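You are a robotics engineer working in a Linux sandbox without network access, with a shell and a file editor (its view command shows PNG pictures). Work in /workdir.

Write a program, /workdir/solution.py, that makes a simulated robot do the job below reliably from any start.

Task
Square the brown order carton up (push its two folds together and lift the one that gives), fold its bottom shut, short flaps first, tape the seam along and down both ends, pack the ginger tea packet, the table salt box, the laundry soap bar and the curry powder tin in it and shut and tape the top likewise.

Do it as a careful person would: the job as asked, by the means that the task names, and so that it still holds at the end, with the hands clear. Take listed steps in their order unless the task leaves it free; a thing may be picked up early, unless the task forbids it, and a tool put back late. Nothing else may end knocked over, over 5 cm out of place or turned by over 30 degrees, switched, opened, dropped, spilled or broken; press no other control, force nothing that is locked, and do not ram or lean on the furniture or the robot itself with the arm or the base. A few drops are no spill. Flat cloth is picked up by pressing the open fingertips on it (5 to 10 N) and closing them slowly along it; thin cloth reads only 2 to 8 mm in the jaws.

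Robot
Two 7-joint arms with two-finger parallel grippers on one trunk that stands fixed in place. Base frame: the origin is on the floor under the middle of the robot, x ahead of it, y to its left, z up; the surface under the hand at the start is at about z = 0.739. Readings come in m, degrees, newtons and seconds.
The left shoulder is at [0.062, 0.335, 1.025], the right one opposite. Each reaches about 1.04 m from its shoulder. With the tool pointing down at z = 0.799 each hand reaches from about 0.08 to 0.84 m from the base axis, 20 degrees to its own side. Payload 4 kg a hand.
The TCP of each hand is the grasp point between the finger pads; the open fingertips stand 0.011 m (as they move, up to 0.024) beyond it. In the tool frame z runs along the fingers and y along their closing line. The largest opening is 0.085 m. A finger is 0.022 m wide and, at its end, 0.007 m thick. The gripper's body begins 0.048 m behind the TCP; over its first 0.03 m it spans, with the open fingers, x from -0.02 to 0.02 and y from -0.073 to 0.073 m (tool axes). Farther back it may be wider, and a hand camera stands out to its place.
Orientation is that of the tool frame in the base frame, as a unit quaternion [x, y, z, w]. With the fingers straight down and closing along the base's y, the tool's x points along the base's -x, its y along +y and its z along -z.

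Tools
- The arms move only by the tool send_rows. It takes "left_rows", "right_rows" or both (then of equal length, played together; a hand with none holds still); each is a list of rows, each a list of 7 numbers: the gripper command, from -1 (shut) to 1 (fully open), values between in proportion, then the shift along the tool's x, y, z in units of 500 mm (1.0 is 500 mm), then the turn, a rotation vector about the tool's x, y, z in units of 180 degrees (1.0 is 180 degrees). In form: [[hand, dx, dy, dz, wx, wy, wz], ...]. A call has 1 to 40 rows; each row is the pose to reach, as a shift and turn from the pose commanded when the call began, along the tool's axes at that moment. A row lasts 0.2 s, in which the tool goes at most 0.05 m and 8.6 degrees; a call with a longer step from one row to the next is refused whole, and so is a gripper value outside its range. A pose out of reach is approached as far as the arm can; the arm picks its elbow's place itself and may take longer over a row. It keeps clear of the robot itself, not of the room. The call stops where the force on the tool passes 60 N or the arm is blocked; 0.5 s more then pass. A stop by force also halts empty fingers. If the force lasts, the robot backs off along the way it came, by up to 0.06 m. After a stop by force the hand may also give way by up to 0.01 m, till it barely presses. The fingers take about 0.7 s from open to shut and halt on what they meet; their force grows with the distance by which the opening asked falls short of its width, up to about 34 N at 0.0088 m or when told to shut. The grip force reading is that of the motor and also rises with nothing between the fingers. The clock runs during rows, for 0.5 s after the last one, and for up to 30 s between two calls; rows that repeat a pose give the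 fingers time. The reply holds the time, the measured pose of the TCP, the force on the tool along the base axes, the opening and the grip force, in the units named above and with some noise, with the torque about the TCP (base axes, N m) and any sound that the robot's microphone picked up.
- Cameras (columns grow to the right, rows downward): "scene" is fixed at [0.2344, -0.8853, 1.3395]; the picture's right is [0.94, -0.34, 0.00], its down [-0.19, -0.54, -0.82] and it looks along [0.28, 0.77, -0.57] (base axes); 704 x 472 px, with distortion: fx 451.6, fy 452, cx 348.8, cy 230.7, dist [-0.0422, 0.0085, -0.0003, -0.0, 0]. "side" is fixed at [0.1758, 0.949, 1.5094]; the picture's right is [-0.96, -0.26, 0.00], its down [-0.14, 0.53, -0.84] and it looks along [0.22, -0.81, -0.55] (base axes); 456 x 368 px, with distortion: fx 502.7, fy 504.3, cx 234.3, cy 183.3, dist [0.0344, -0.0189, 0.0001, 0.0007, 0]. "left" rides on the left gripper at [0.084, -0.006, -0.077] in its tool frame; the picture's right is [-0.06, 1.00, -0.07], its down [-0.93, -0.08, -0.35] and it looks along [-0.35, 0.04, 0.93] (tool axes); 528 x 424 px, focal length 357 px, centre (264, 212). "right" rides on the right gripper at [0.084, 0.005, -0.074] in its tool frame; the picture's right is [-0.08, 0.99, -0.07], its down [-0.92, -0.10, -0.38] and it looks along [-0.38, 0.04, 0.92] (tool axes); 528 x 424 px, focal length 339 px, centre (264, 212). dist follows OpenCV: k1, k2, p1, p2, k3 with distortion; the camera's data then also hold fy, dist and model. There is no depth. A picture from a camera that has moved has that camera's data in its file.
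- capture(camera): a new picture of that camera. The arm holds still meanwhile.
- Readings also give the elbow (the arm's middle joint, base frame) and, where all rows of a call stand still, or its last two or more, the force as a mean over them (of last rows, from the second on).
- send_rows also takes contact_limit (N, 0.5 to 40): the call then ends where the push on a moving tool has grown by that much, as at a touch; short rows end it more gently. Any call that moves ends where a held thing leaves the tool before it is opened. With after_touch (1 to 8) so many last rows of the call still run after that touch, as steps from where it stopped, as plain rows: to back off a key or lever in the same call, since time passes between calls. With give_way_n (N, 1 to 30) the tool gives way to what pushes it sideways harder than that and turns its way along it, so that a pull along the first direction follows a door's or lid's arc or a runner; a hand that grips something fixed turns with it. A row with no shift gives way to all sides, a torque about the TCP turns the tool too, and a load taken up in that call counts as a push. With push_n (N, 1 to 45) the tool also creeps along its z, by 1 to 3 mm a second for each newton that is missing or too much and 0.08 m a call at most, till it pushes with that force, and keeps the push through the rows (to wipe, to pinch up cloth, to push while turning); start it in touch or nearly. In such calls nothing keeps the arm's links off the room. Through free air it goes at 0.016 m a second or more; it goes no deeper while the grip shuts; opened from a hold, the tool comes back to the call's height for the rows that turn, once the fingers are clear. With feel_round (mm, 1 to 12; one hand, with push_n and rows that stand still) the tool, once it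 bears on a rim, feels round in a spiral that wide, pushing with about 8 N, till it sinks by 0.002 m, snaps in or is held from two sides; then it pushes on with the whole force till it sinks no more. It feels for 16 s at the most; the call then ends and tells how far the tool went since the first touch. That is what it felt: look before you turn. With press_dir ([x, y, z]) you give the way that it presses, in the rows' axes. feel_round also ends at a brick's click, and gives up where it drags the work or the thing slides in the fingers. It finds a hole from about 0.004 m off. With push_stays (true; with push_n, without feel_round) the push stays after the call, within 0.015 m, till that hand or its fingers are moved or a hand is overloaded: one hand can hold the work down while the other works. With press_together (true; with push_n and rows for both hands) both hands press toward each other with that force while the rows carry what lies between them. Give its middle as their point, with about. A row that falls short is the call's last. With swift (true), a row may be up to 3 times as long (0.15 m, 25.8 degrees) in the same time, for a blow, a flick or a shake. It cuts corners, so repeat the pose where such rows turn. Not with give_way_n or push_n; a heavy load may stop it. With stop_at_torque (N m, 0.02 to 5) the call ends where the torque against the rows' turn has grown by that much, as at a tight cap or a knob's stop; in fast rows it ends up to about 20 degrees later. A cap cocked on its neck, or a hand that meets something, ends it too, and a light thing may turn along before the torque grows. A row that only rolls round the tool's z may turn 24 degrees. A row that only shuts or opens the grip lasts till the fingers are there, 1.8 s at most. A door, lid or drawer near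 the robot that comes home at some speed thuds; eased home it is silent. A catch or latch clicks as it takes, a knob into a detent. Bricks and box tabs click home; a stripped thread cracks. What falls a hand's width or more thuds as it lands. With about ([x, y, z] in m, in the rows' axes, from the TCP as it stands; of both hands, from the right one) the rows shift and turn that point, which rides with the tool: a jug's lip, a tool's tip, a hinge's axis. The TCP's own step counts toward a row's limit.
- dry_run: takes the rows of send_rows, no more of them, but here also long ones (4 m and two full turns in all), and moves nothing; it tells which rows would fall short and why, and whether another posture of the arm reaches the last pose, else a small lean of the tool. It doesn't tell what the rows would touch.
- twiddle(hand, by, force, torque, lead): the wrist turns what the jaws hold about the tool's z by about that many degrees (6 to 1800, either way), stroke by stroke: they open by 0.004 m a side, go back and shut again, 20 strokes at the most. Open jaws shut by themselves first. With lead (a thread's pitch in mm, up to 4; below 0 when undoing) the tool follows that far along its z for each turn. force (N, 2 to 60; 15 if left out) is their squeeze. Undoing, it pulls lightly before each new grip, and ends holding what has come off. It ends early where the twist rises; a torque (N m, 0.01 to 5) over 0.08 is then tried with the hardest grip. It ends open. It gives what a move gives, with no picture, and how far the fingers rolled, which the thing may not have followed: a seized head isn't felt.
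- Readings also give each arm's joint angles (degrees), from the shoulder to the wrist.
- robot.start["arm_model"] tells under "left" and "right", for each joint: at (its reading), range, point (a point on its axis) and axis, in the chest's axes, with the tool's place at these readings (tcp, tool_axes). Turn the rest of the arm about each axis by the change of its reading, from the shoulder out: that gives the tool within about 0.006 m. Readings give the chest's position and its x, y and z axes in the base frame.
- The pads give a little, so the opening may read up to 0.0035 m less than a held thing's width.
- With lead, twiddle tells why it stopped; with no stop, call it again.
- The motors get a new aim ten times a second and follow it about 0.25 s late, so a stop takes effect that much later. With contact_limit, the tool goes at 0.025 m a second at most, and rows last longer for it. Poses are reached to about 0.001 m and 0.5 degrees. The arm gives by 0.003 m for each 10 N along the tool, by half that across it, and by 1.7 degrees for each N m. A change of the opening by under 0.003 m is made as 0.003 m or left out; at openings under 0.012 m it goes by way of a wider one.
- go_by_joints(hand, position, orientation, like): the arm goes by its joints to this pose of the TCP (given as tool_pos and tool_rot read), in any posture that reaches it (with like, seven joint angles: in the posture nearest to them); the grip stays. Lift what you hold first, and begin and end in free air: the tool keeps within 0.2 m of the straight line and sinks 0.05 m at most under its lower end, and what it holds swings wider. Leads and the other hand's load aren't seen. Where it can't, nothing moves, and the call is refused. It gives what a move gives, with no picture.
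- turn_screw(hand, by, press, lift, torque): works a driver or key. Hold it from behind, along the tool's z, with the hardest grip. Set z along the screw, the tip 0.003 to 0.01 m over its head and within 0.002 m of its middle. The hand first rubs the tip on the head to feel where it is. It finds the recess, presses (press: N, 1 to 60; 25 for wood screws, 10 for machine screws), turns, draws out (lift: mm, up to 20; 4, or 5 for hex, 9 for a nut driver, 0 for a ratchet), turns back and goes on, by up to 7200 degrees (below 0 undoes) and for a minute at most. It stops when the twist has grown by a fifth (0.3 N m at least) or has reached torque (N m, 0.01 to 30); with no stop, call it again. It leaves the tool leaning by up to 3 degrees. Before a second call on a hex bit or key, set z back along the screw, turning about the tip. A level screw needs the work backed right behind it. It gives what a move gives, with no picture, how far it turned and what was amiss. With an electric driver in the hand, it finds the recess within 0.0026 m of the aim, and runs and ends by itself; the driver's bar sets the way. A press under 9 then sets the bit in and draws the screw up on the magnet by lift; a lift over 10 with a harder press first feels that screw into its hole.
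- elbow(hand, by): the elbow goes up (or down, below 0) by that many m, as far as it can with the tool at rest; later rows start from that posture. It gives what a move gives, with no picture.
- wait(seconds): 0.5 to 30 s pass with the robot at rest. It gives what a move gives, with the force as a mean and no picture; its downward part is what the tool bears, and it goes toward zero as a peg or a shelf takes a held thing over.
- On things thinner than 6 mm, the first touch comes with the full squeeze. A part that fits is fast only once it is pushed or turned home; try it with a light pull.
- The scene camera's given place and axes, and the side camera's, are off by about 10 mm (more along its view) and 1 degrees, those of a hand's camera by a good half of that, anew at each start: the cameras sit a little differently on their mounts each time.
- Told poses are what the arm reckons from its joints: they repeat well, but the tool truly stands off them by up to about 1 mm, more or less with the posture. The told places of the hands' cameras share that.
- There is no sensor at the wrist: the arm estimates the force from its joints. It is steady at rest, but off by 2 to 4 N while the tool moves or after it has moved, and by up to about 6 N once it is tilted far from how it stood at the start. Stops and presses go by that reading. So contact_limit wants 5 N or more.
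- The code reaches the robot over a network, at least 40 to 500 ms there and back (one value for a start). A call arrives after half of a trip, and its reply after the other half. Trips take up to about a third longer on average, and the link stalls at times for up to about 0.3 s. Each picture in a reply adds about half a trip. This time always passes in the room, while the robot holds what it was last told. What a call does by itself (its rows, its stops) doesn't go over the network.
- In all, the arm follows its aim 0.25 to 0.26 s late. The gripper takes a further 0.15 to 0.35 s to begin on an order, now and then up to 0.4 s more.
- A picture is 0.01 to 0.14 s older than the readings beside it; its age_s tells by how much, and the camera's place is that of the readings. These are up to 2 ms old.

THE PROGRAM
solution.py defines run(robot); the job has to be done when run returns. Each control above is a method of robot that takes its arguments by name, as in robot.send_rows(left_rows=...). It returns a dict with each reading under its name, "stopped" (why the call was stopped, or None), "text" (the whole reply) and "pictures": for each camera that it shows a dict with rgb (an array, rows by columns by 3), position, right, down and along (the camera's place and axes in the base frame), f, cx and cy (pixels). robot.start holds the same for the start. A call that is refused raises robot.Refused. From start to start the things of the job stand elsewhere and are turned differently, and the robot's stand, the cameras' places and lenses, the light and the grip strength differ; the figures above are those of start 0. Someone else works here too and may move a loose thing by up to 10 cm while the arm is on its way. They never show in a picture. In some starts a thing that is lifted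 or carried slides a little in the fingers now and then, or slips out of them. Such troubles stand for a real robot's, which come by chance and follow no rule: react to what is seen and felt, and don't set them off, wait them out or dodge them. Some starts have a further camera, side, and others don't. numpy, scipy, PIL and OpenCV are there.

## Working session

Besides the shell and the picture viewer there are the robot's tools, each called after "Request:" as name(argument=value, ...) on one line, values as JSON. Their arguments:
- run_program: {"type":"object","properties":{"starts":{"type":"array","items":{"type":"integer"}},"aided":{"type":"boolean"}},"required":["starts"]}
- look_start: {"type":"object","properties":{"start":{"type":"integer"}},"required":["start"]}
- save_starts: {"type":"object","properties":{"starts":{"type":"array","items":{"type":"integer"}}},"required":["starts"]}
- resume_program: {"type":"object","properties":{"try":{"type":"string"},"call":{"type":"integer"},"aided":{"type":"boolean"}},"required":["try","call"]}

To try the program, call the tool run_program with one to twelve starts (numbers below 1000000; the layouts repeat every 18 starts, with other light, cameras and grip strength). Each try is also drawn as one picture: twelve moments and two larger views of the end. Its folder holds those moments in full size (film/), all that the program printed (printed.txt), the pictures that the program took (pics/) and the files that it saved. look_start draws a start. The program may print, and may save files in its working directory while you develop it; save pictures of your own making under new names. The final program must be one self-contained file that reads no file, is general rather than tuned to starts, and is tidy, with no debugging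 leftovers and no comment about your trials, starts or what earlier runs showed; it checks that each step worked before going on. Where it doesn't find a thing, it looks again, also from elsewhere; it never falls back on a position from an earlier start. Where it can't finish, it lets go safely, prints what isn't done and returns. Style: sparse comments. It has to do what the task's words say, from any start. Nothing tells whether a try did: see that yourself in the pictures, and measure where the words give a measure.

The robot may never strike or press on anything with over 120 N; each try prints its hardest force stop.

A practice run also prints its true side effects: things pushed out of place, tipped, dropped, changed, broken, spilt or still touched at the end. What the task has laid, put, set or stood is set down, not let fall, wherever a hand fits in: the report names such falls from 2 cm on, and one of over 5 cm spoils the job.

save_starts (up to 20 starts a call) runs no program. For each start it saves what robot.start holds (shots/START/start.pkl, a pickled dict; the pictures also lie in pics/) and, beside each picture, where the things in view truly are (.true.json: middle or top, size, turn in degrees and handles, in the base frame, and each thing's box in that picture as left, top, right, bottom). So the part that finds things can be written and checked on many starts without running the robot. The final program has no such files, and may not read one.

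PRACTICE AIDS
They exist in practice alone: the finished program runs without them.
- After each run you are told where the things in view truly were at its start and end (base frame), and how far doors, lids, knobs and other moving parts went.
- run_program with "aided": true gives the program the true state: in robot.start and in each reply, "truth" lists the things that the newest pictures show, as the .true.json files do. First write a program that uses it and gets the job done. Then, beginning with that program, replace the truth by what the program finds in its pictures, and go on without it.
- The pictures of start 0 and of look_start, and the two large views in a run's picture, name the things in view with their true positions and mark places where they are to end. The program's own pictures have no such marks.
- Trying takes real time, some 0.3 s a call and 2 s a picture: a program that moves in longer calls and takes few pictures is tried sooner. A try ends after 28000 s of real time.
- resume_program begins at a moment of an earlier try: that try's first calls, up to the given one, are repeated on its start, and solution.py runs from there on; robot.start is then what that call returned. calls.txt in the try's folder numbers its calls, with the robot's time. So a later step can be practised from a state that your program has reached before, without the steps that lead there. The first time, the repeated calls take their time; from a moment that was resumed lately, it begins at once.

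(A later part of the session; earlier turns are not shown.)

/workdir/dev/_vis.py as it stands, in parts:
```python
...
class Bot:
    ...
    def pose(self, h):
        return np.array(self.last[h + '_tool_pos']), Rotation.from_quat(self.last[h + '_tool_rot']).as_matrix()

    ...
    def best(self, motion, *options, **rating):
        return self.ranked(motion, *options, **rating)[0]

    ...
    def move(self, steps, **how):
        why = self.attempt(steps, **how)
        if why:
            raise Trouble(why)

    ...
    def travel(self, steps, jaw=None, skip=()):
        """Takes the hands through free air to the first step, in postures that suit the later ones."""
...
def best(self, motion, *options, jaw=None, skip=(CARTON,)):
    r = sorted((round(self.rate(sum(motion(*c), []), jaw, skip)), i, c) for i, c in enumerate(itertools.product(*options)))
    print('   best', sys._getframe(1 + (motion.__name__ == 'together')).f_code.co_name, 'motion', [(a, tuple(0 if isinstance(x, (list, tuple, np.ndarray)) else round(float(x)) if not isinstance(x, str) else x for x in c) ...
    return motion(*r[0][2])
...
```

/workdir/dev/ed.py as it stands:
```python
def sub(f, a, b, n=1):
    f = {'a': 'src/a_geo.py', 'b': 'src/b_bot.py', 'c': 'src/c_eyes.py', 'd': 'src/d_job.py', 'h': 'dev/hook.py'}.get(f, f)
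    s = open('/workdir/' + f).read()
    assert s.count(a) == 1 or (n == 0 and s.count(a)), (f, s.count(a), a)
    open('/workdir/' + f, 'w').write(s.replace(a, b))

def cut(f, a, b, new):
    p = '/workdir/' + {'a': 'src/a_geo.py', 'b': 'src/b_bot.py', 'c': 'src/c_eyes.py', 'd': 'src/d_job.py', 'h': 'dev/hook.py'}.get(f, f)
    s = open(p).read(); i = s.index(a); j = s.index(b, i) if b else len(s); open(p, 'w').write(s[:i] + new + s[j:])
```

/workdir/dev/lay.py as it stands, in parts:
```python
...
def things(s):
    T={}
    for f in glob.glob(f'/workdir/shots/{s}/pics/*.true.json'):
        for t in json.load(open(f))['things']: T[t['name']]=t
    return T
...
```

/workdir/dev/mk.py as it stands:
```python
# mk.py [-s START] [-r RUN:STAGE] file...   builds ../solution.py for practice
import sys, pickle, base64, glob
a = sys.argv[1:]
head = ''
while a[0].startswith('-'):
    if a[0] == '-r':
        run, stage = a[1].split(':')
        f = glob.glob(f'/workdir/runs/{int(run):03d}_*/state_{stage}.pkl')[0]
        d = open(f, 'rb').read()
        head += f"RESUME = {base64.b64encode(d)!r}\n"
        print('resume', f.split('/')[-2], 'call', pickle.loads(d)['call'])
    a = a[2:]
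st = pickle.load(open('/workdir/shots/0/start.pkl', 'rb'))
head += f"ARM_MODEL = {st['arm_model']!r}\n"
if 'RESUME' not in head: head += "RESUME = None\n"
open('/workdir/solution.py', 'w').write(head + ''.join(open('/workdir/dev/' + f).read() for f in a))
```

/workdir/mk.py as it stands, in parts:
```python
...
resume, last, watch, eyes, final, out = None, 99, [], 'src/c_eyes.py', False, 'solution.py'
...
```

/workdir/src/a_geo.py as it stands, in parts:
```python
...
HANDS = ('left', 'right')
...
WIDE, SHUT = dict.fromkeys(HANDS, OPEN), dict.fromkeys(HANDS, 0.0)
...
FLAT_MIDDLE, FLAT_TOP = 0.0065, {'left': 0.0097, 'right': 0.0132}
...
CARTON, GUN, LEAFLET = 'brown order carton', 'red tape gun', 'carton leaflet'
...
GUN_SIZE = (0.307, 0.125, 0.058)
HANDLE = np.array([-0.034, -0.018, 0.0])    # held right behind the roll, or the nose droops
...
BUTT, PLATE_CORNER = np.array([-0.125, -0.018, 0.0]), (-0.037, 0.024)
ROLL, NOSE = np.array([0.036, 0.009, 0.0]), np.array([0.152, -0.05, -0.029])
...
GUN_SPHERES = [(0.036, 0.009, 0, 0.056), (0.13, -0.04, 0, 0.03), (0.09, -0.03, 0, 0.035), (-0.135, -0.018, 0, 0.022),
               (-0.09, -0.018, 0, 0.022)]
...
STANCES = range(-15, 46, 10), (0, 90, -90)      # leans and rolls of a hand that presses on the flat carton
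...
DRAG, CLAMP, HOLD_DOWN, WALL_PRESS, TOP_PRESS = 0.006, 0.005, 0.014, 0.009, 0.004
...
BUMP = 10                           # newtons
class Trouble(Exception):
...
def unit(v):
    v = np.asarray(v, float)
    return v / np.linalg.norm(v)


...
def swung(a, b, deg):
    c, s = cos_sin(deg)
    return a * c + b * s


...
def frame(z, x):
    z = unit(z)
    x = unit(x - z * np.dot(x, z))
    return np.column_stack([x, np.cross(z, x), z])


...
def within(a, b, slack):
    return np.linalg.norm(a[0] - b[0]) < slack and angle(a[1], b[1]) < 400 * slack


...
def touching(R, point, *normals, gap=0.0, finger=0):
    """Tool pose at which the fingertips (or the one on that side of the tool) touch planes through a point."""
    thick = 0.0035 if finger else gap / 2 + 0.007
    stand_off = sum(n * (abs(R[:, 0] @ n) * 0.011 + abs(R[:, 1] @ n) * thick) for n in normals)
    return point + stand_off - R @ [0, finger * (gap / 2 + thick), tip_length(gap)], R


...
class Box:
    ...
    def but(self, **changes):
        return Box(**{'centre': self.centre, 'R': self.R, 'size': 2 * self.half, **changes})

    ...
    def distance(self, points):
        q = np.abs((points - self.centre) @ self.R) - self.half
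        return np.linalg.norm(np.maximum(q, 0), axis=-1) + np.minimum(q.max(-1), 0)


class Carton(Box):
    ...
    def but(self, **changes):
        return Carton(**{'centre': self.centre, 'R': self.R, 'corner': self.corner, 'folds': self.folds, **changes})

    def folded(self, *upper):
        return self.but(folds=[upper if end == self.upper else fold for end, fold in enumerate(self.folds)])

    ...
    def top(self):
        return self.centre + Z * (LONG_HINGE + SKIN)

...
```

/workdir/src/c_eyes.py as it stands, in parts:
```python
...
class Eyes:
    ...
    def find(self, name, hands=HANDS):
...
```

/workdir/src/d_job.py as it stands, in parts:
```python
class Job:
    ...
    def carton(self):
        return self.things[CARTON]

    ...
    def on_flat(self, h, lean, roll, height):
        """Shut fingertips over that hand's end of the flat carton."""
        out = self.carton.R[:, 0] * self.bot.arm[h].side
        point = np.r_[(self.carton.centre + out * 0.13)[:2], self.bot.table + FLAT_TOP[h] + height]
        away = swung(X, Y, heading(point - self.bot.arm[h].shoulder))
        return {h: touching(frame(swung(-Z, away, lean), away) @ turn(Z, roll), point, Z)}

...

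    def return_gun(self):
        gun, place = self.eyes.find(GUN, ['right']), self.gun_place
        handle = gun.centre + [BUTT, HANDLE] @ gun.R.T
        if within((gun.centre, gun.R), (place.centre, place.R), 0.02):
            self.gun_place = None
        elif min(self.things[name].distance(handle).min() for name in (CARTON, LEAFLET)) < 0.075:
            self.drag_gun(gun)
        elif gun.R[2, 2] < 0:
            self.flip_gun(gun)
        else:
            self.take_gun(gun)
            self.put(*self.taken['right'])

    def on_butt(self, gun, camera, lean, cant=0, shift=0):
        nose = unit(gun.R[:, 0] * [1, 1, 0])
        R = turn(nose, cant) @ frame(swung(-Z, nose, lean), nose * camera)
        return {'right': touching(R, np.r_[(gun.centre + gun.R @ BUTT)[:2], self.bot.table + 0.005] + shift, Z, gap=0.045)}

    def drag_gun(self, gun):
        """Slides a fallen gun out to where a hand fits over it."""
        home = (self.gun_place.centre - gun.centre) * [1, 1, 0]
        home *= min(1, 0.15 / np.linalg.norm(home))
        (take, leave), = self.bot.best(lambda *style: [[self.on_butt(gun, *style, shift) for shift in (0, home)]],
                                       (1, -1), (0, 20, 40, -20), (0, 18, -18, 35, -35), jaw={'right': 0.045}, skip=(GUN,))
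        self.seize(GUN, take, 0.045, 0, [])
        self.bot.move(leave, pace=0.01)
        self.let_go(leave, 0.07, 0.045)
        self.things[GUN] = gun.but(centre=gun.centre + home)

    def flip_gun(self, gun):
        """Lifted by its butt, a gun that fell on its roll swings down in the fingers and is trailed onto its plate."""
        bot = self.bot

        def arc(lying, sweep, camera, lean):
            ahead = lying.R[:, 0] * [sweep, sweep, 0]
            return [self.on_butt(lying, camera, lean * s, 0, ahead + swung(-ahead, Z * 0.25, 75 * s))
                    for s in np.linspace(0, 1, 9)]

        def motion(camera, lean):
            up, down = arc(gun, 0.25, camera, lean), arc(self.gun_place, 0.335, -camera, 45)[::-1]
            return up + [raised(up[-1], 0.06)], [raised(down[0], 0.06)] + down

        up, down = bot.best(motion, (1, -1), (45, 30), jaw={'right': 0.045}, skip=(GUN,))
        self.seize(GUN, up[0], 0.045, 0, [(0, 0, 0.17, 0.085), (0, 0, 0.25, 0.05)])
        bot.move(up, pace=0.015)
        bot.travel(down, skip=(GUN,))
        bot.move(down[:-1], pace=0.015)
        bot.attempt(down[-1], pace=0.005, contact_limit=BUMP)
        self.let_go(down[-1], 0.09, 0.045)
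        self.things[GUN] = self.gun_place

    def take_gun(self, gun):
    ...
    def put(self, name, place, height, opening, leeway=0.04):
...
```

View /workdir/runs/081_start3012/film.png

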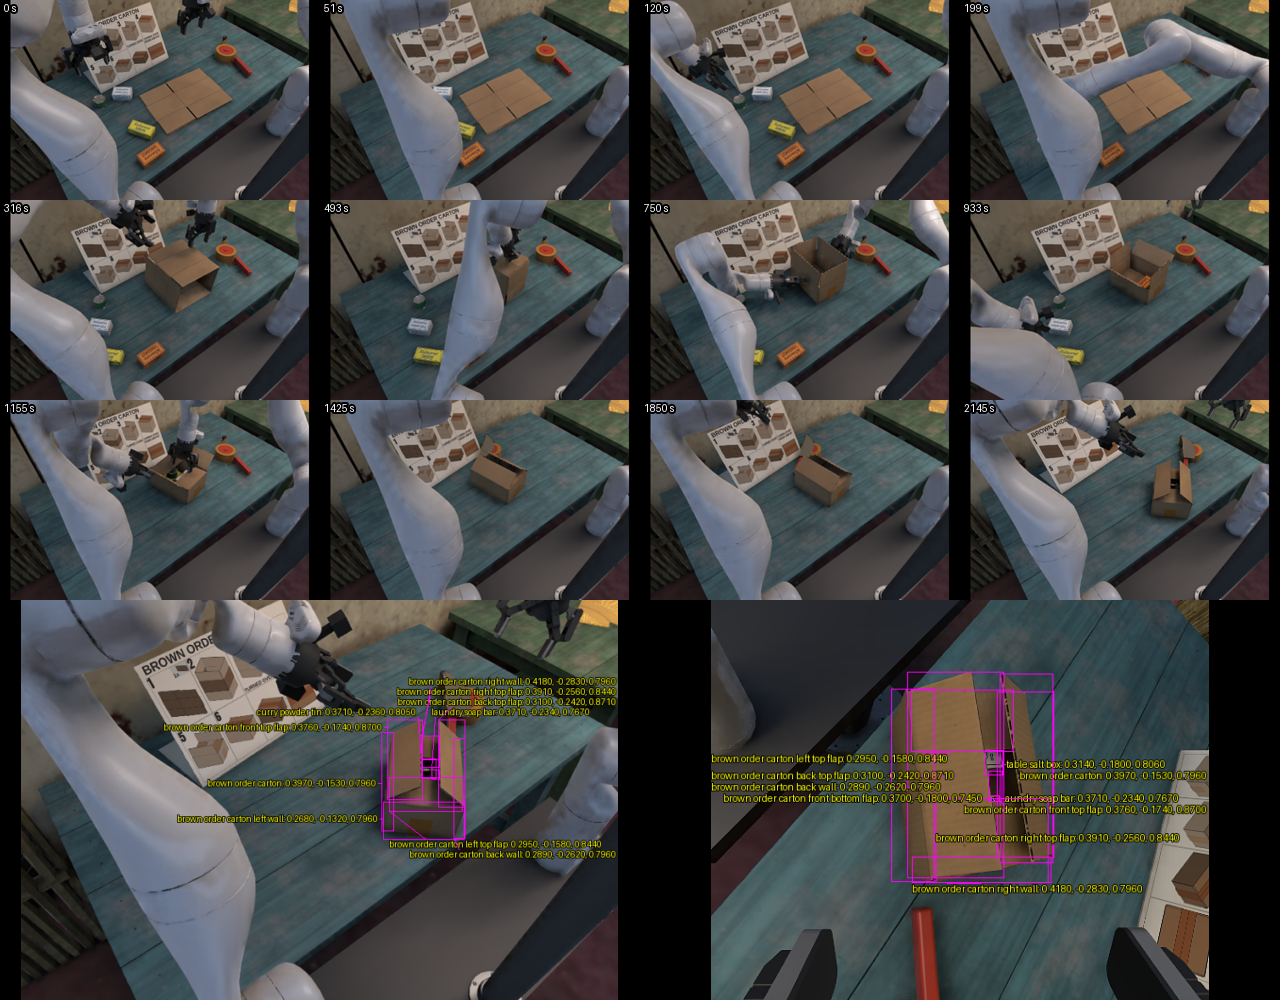

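```bash
cd /workdir && cat > /tmp/e7.py <<'EOF'
exec(open('/workdir/dev/ed.py').read())
cut('d', '''    def return_gun(self):''', '''    def flip_gun(self, gun):''', '''    def return_gun(self):
        gun, place = self.eyes.find(GUN, ['right']), self.gun_place
        if within((gun.centre, gun.R), (place.centre, place.R), 0.02):
            self.gun_place = None
        elif self.room_round(gun, [BUTT, HANDLE]).min() < 0.075:
            self.drag_gun(gun)
        elif gun.R[2, 2] < 0:
            self.flip_gun(gun)
        else:
            self.take_gun(gun)
            self.put(*self.taken['right'])

    def room_round(self, gun, points, shift=0):
        return np.min([self.things[name].distance(gun.centre + points @ gun.R.T + shift) for name in (CARTON, LEAFLET)], 0)

    def drag_gun(self, gun):
        """Slides a fallen gun under the fingertips, out to where a hand fits over its handle."""
        bot, body = self.bot, np.array(GUN_SPHERES)
        hub = np.r_[(gun.centre + gun.R @ ROLL)[:2], bot.table + GUN_SIZE[2]]

        def hampered(shift):
            rubs = sum(np.maximum(0, body[:, 3] - self.room_round(gun, body[:, :3], shift * s)).max() for s in (0.2, 0.4, 0.7))
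            tight = max(0, 0.11 - self.room_round(gun, [BUTT, HANDLE], shift).min(), 0.08 + self.eyes.top.distance(hub + shift))
            return 20 * rubs + 5 * tight + np.linalg.norm(gun.centre + shift - self.gun_place.centre)

        def motion(*style):
            return [[self.pressing('right', hub + way * s + Z * z, *style) for s, z in phase]
                    for phase in ([(0, 0.09), (0, 0.01)], [(0, -DRAG), (0.5, -DRAG), (1, -DRAG), (1, 0.07)])]

        way = min((swung(X, Y, deg) * far for deg in range(0, 360, 15) for far in (0.06, 0.12, 0.18, 0.24)), key=hampered)
        near, slide = bot.best(motion, *STANCES, jaw=SHUT, skip=(GUN,))
        bot.travel(near + slide, SHUT)
        bot.move(near, pace=0.015, contact_limit=BUMP)
        bot.move(slide, pace=0.008)
        self.things[GUN] = gun.but(centre=gun.centre + way)

''')
sub('d', '''        def arc(lying, sweep, camera, lean):
            ahead = lying.R[:, 0] * [sweep, sweep, 0]
            return [self.on_butt(lying, camera, lean * s, 0, ahead + swung(-ahead, Z * 0.25, 75 * s))
                    for s in np.linspace(0, 1, 9)]
''', '''        def arc(lying, sweep, camera, lean):
            nose, butt = unit(lying.R[:, 0] * [1, 1, 0]), np.r_[(lying.centre + lying.R @ BUTT)[:2], bot.table + 0.005]
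            return [{'right': touching(frame(swung(-Z, nose, lean * s), nose * camera),
                                       butt + nose * sweep + swung(-nose * sweep, Z * 0.25, 75 * s), Z, gap=0.045)}
                    for s in np.linspace(0, 1, 9)]
''')
sub('d', '''        point = np.r_[(self.carton.centre + out * 0.13)[:2], self.bot.table + FLAT_TOP[h] + height]
''', '''        return self.pressing(h, np.r_[(self.carton.centre + out * 0.13)[:2], self.bot.table + FLAT_TOP[h] + height], lean, roll)

    def pressing(self, h, point, lean, roll):
''')
EOF
python3 /tmp/e7.py
cat > dev/x_fallen.py <<'EOF'

_seal = Job.seal
def seal(self):
    Job.seal = _seal
    if getattr(self, 'patched', 0): return _seal(self)
    self.patched = 1; bot = self.bot
    bot.last = bot.robot.start; bot.aim = {h: bot.pose(h) for h in HANDS}; bot.jaw = dict(SHUT)
    self.eyes.otherwise = [self.carton.folded(90, 50)]; self.things[CARTON] = self.carton.folded(90, 90); self.gun_place = self.things[GUN]
    raise Trouble('fallen')
Job.seal = seal
TRIES = 3
EOF
./mk.py -r 81_3012:12 dev/x_fallen.py
```

```text
resume /workdir/runs/081_start3012/state_12_420.pkl
```

Request:
resume_program(try="081_start3012", call=457, aided=true)

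```text
start 3012: the program ran to its end; ended at 1583 s after 140 calls; force stops 0; side effects: none; picture: runs/082_start3012/film.png
truly, at the start (base frame, m): brown order carton middle [0.42, -0.046, 0.745], turned -95.0 degrees; ginger tea packet middle [0.264, 0.173, 0.761], turned 92.0 degrees; brown order carton inside top [0.375, -0.042, 0.822], turned -95.0 degrees; table salt box middle [0.597, 0.105, 0.763], turned -129.0 degrees; laundry soap bar middle [0.379, 0.14, 0.76], turned -148.0 degrees; curry powder tin middle [0.613, 0.211, 0.764], turned 2.0 degrees; brown order carton back top flap middle [0.495, -0.203, 0.754], turned to 0.0 degrees (shut 90.0, open 0.0); brown order carton back wall middle [0.407, -0.196, 0.754], turned to 178.0 degrees (shut 90.0, open 0.0); brown order carton front top flap middle [0.508, -0.054, 0.745], turned to 0.0 degrees (shut 90.0, open 0.0); brown order carton back bottom flap middle [0.318, -0.188, 0.754], turned to 0.0 degrees (shut 90.0, open 0.0); brown order carton left top flap middle [0.507, -0.024, 0.751], turned to 0.0 degrees (shut 90.0, open 0.0); brown order carton left wall middle [0.422, -0.016, 0.751], turned to 2.0 degrees (shut 90.0, open 0.0); brown order carton front bottom flap middle [0.331, -0.039, 0.745], turned to 0.0 degrees (shut 90.0, open 0.0); brown order carton left bottom flap middle [0.338, -0.009, 0.751], turned to 0.0 degrees (shut 90.0, open 0.0); carton leaflet middle [0.779, -0.025, 0.876], turned -87.0 degrees; red tape gun middle [0.477, -0.49, 0.772], turned -15.0 degrees
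truly, at the end (base frame, m): brown order carton middle [0.481, -0.072, 0.795], turned 15.0 degrees; ginger tea packet middle [0.466, -0.157, 0.768], turned 104.0 degrees; brown order carton inside top [0.501, -0.146, 0.751], turned 15.0 degrees; table salt box middle [0.464, -0.157, 0.806], turned 105.0 degrees; laundry soap bar middle [0.538, -0.136, 0.767], turned 105.0 degrees; curry powder tin middle [0.539, -0.137, 0.805], turned -13.0 degrees; brown order carton front top flap middle [0.491, -0.109, 0.846], turned to 90.3 degrees (shut 90.0, open 0.0); brown order carton back top flap middle [0.512, -0.183, 0.846], turned to 90.2 degrees (shut 90.0, open 0.0); brown order carton left top flap middle [0.435, -0.163, 0.842], turned to 90.0 degrees (shut 90.0, open 0.0); brown order carton right top flap middle [0.568, -0.129, 0.842], turned to 90.0 degrees (shut 90.0, open 0.0); brown order carton back wall middle [0.522, -0.22, 0.795], turned to 90.7 degrees (shut 90.0, open 0.0); brown order carton left wall middle [0.398, -0.173, 0.795], turned to 89.3 degrees (shut 90.0, open 0.0); brown order carton right wall middle [0.605, -0.119, 0.795], turned to 89.3 degrees (shut 90.0, open 0.0); red tape gun middle [0.486, -0.495, 0.772], turned -15.0 degrees; brown order carton front bottom flap middle [0.491, -0.109, 0.745], turned to 90.0 degrees (shut 90.0, open 0.0); brown order carton left bottom flap middle [0.435, -0.163, 0.749], turned to 89.7 degrees (shut 90.0, open 0.0)
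truly, parts that move: brown order carton back top flap turns from 90 (shut) to 0 (open) degrees: 0 at the start, -79.1 to 90.3 on the way, 90.2 at the end; brown order carton back wall turns from 90 (shut) to 0 (open) degrees: 178 at the start, 47.8 to 178 on the way, 90.7 at the end; brown order carton front top flap turns from 90 (shut) to 0 (open) degrees: 0 at the start, -79.5 to 90.6 on the way, 90.3 at the end; brown order carton back bottom flap turns from 90 (shut) to 0 (open) degrees: 0 at the start, 0 to 90.3 on the way, 90 at the end; brown order carton left top flap turns from 90 (shut) to 0 (open) degrees: 0 at the start, -2.9 to 97.1 on the way, 90 at the end; brown order carton left wall turns from 90 (shut) to 0 (open) degrees: 2 at the start, 2 to 132.2 on the way, 89.3 at the end; brown order carton front bottom flap turns from 90 (shut) to 0 (open) degrees: 0 at the start, 0 to 90.5 on the way, 90 at the end; brown order carton left bottom flap turns from 90 (shut) to 0 (open) degrees: 0 at the start, -0.2 to 93.6 on the way, 89.7 at the end
reached 14 end setbacks 1
```

```bash
cd /workdir && grep -E "drag_gun|Setback|red tape|!! way|best flip|GUN|FAILED|Error" runs/082*/log.txt | sed -E 's/(:[a-z_.]{0,12})[^|]*\|/\1 |/; s/( s-?[0-9]+){3,}/ s../' | cut -c1-140 | head -30
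```

```text
Setback: fallen
   find 444 s.. f93 red tape g err [ 0.1 -1.4  1.5] dy0.8 moved [207. 264.] 179
   best drag_gun motion [(1, (15, 0))] 
445 1278s drag_gun:travel |r F[ 1  1 -1] gap0 g18 q[  1  41 -10  74   8  51  -6]  
446 1283s drag_gun:bot.move |r F[1 2 2] gap0 g17  
447 1292s drag_gun:bot.move |r F[1 1 0] gap0 g17  
448 1294s drag_gun:bot.move |r F[0 3 0] gap0 g18  
   find 455 s9 s65 f90 red tape g err [-0.  -1.3  1.5] dy0.2 moved [13. 10.] 18
   best flip_gun motion [(238, (1, 45))] rS238q4=132@17/20
   confirm 457 red tape g f85/5
   !! way flip_gun 350 rS238q6=88@0/14
   find 474 s79 s44 f99 f21 red tape g err [-0.9  0.9 -0.5] dy0.2 moved [-0. -2.] 0
   find 497 s76 s44 f100 f18 red tape g at [ 0.481 -0.493  0.772] y-15 moved [0. 0.] 0
   confirm 499 red tape g f70/1
   GUN droop 4.6 slide -2 bias [-0.4  0. ] true: nose -0.2 centre [ 1. -1.  1.]
   GUN droop 10.2 slide -5 bias [-0.4  0. ] true: nose +0.0 centre [0. 0. 1.]
   GUN droop 0.8 slide 0 bias [-0.4  0. ] true: nose +0.3 centre [ 1. -0.  1.]
   GUN droop 3.6 slide -3 bias [-1.2  0. ] true: nose -0.6 centre [1. 0. 0.]
   find 555 s77 s44 f99 f66 red tape g err [-0.5  0.9 -0.5] dy0.2 moved [ 4. -1.] 0
```

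```bash
cd /workdir && ./mk.py -f && wc solution.py && awk 'length>128' solution.py | wc -l && python3 -m pyflakes solution.py 2>&1 | head; ls keep
```

```text
 1641  9779 81598 solution.py
0
python3.13: No module named pyflakes
027_start17
028_start17
032_start17
035_start17
036_start17
037_start17
final_v1.py
first_0.pkl
first_1.pkl
first_2.pkl
first_3.pkl
first_5.pkl
first_7.pkl
src_076
src_ctx3
```

```bash
cd /workdir && cat > dev/lint.py <<'E'
import ast,sys,re,collections
s=open('solution.py').read(); t=ast.parse(s)
names=collections.Counter()
for n in ast.walk(t):
    if isinstance(n,ast.Name) and isinstance(n.ctx,ast.Load): names[n.id]+=1
    if isinstance(n,ast.Attribute) and isinstance(n.ctx,ast.Load): names[n.attr]+=1
for n in ast.walk(t):
    if isinstance(n,(ast.Import,ast.ImportFrom)):
        for a in n.names:
            k=(a.asname or a.name).split('.')[0]
            if not names[k]: print('unused import',k)
    if isinstance(n,(ast.FunctionDef,ast.ClassDef)) and not names[n.name] and not n.name.startswith('__') and n.name!='run': print('unused def',n.name)
    if isinstance(n,ast.Attribute) and isinstance(n.ctx,ast.Store) and not names[n.attr]: print('unused attr',n.attr)
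for n in t.body:
    if isinstance(n,ast.Assign):
        for x in ast.walk(n.targets[0]):
            if isinstance(x,ast.Name) and not names[x.id]: print('unused const',x.id)
for f in ast.walk(t):
    if isinstance(f,ast.FunctionDef):
        st={x.id for x in ast.walk(f) if isinstance(x,ast.Name) and isinstance(x.ctx,ast.Store)}|{a.arg for a in f.args.args}
        ld={x.id for x in ast.walk(f) if isinstance(x,ast.Name) and isinstance(x.ctx,ast.Load)}
        for k in st-ld-{'_','self'}: print('unused local',f.name,k)
import builtins
defined={x.id for x in ast.walk(t) if isinstance(x,ast.Name) and isinstance(x.ctx,ast.Store)}|{n.name for n in ast.walk(t) if isinstance(n,(ast.FunctionDef,ast.ClassDef,ast.ExceptHandler))}|{a.arg for a in ast.walk(t) if isinstance(a,ast.arg)}|{(a.asname or a.name).split('.')[0] for n in ast.walk(t) if isinstance(n,(ast.Import,ast.ImportFrom)) for a in n.names}|set(dir(builtins))
for x in ast.walk(t):
    if isinstance(x,ast.Name) and x.id not in defined: print('undefined',x.id,x.lineno)
E
python3 dev/lint.py; grep -n "open(\|truth\|pickle\|imwrite\|\.save" solution.py | cut -c1-160; grep -n "#" solution.py | cut -c1-170; grep -n "print(" solution.py | cut -c1-170
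```

```text
unused local spread seam
17:# Carton, measured from its middle to the middle of the board.
32:# Tape gun in its own axes: x to the nose, y to the side of the roll, z off the steel plate.
34:HANDLE = np.array([-0.034, -0.018, 0.0])    # held right behind the roll, or the nose droops
35:GRASPS = (95, 0), (90, 0), (80, -0.003), (70, -0.007)    # slopes, and slides that keep the fingertips off the roll
44:HANDY = np.array([0.50, -0.14])     # where both hands work best
46:OFF_TABLE = {'left': 0.0016, 'right': 0.006}    # of the fingertips, as they push the folds
47:STANCES = range(-15, 46, 10), (0, 90, -90)      # leans and rolls of a hand that presses on the flat carton
49:TAB = 0.043                         # tape down each end
50:# How far the hands aim past a surface; the give of the arms turns that into a push.
53:BUMP = 10                           # newtons
296:    # Spheres (x, y, z, radius) that cover gripper, camera and wrist in the tool's axes.
410:                # Empty fingers that come off the card count as having lost it.
503:# log(red / green), log(green / blue) and their spreads
564:        masks[CARTON] |= masks[TEA] | masks[SALT] & (brighter < 0) & (self.hue.sum(2) > 0.15)   # tape, and shade
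750:        # Flaps that are nearly down hardly show in the outline.
1287:                # Bearing down on the flap's edge, rather than pushing its face, keeps the carton from tipping.
1462:        self.gun_bias[0] -= np.clip(self.droop(), 0, 5)     # a creep toward the fingertips looks like a slight droop
1597:            if not bot.load[h]:     # set down or slipped, it lies under the hand
1608:                with contextlib.suppress(Trouble):      # if it is not on the table either, the walls hide it
954:                print(f'Setback: {trouble}')
1637:            print(f'Could not {task} ({trouble}). Not done: ' + ', '.join(step[0] for step in steps[k:]) + '.')
1641:    print('The carton is packed and sealed.')
```

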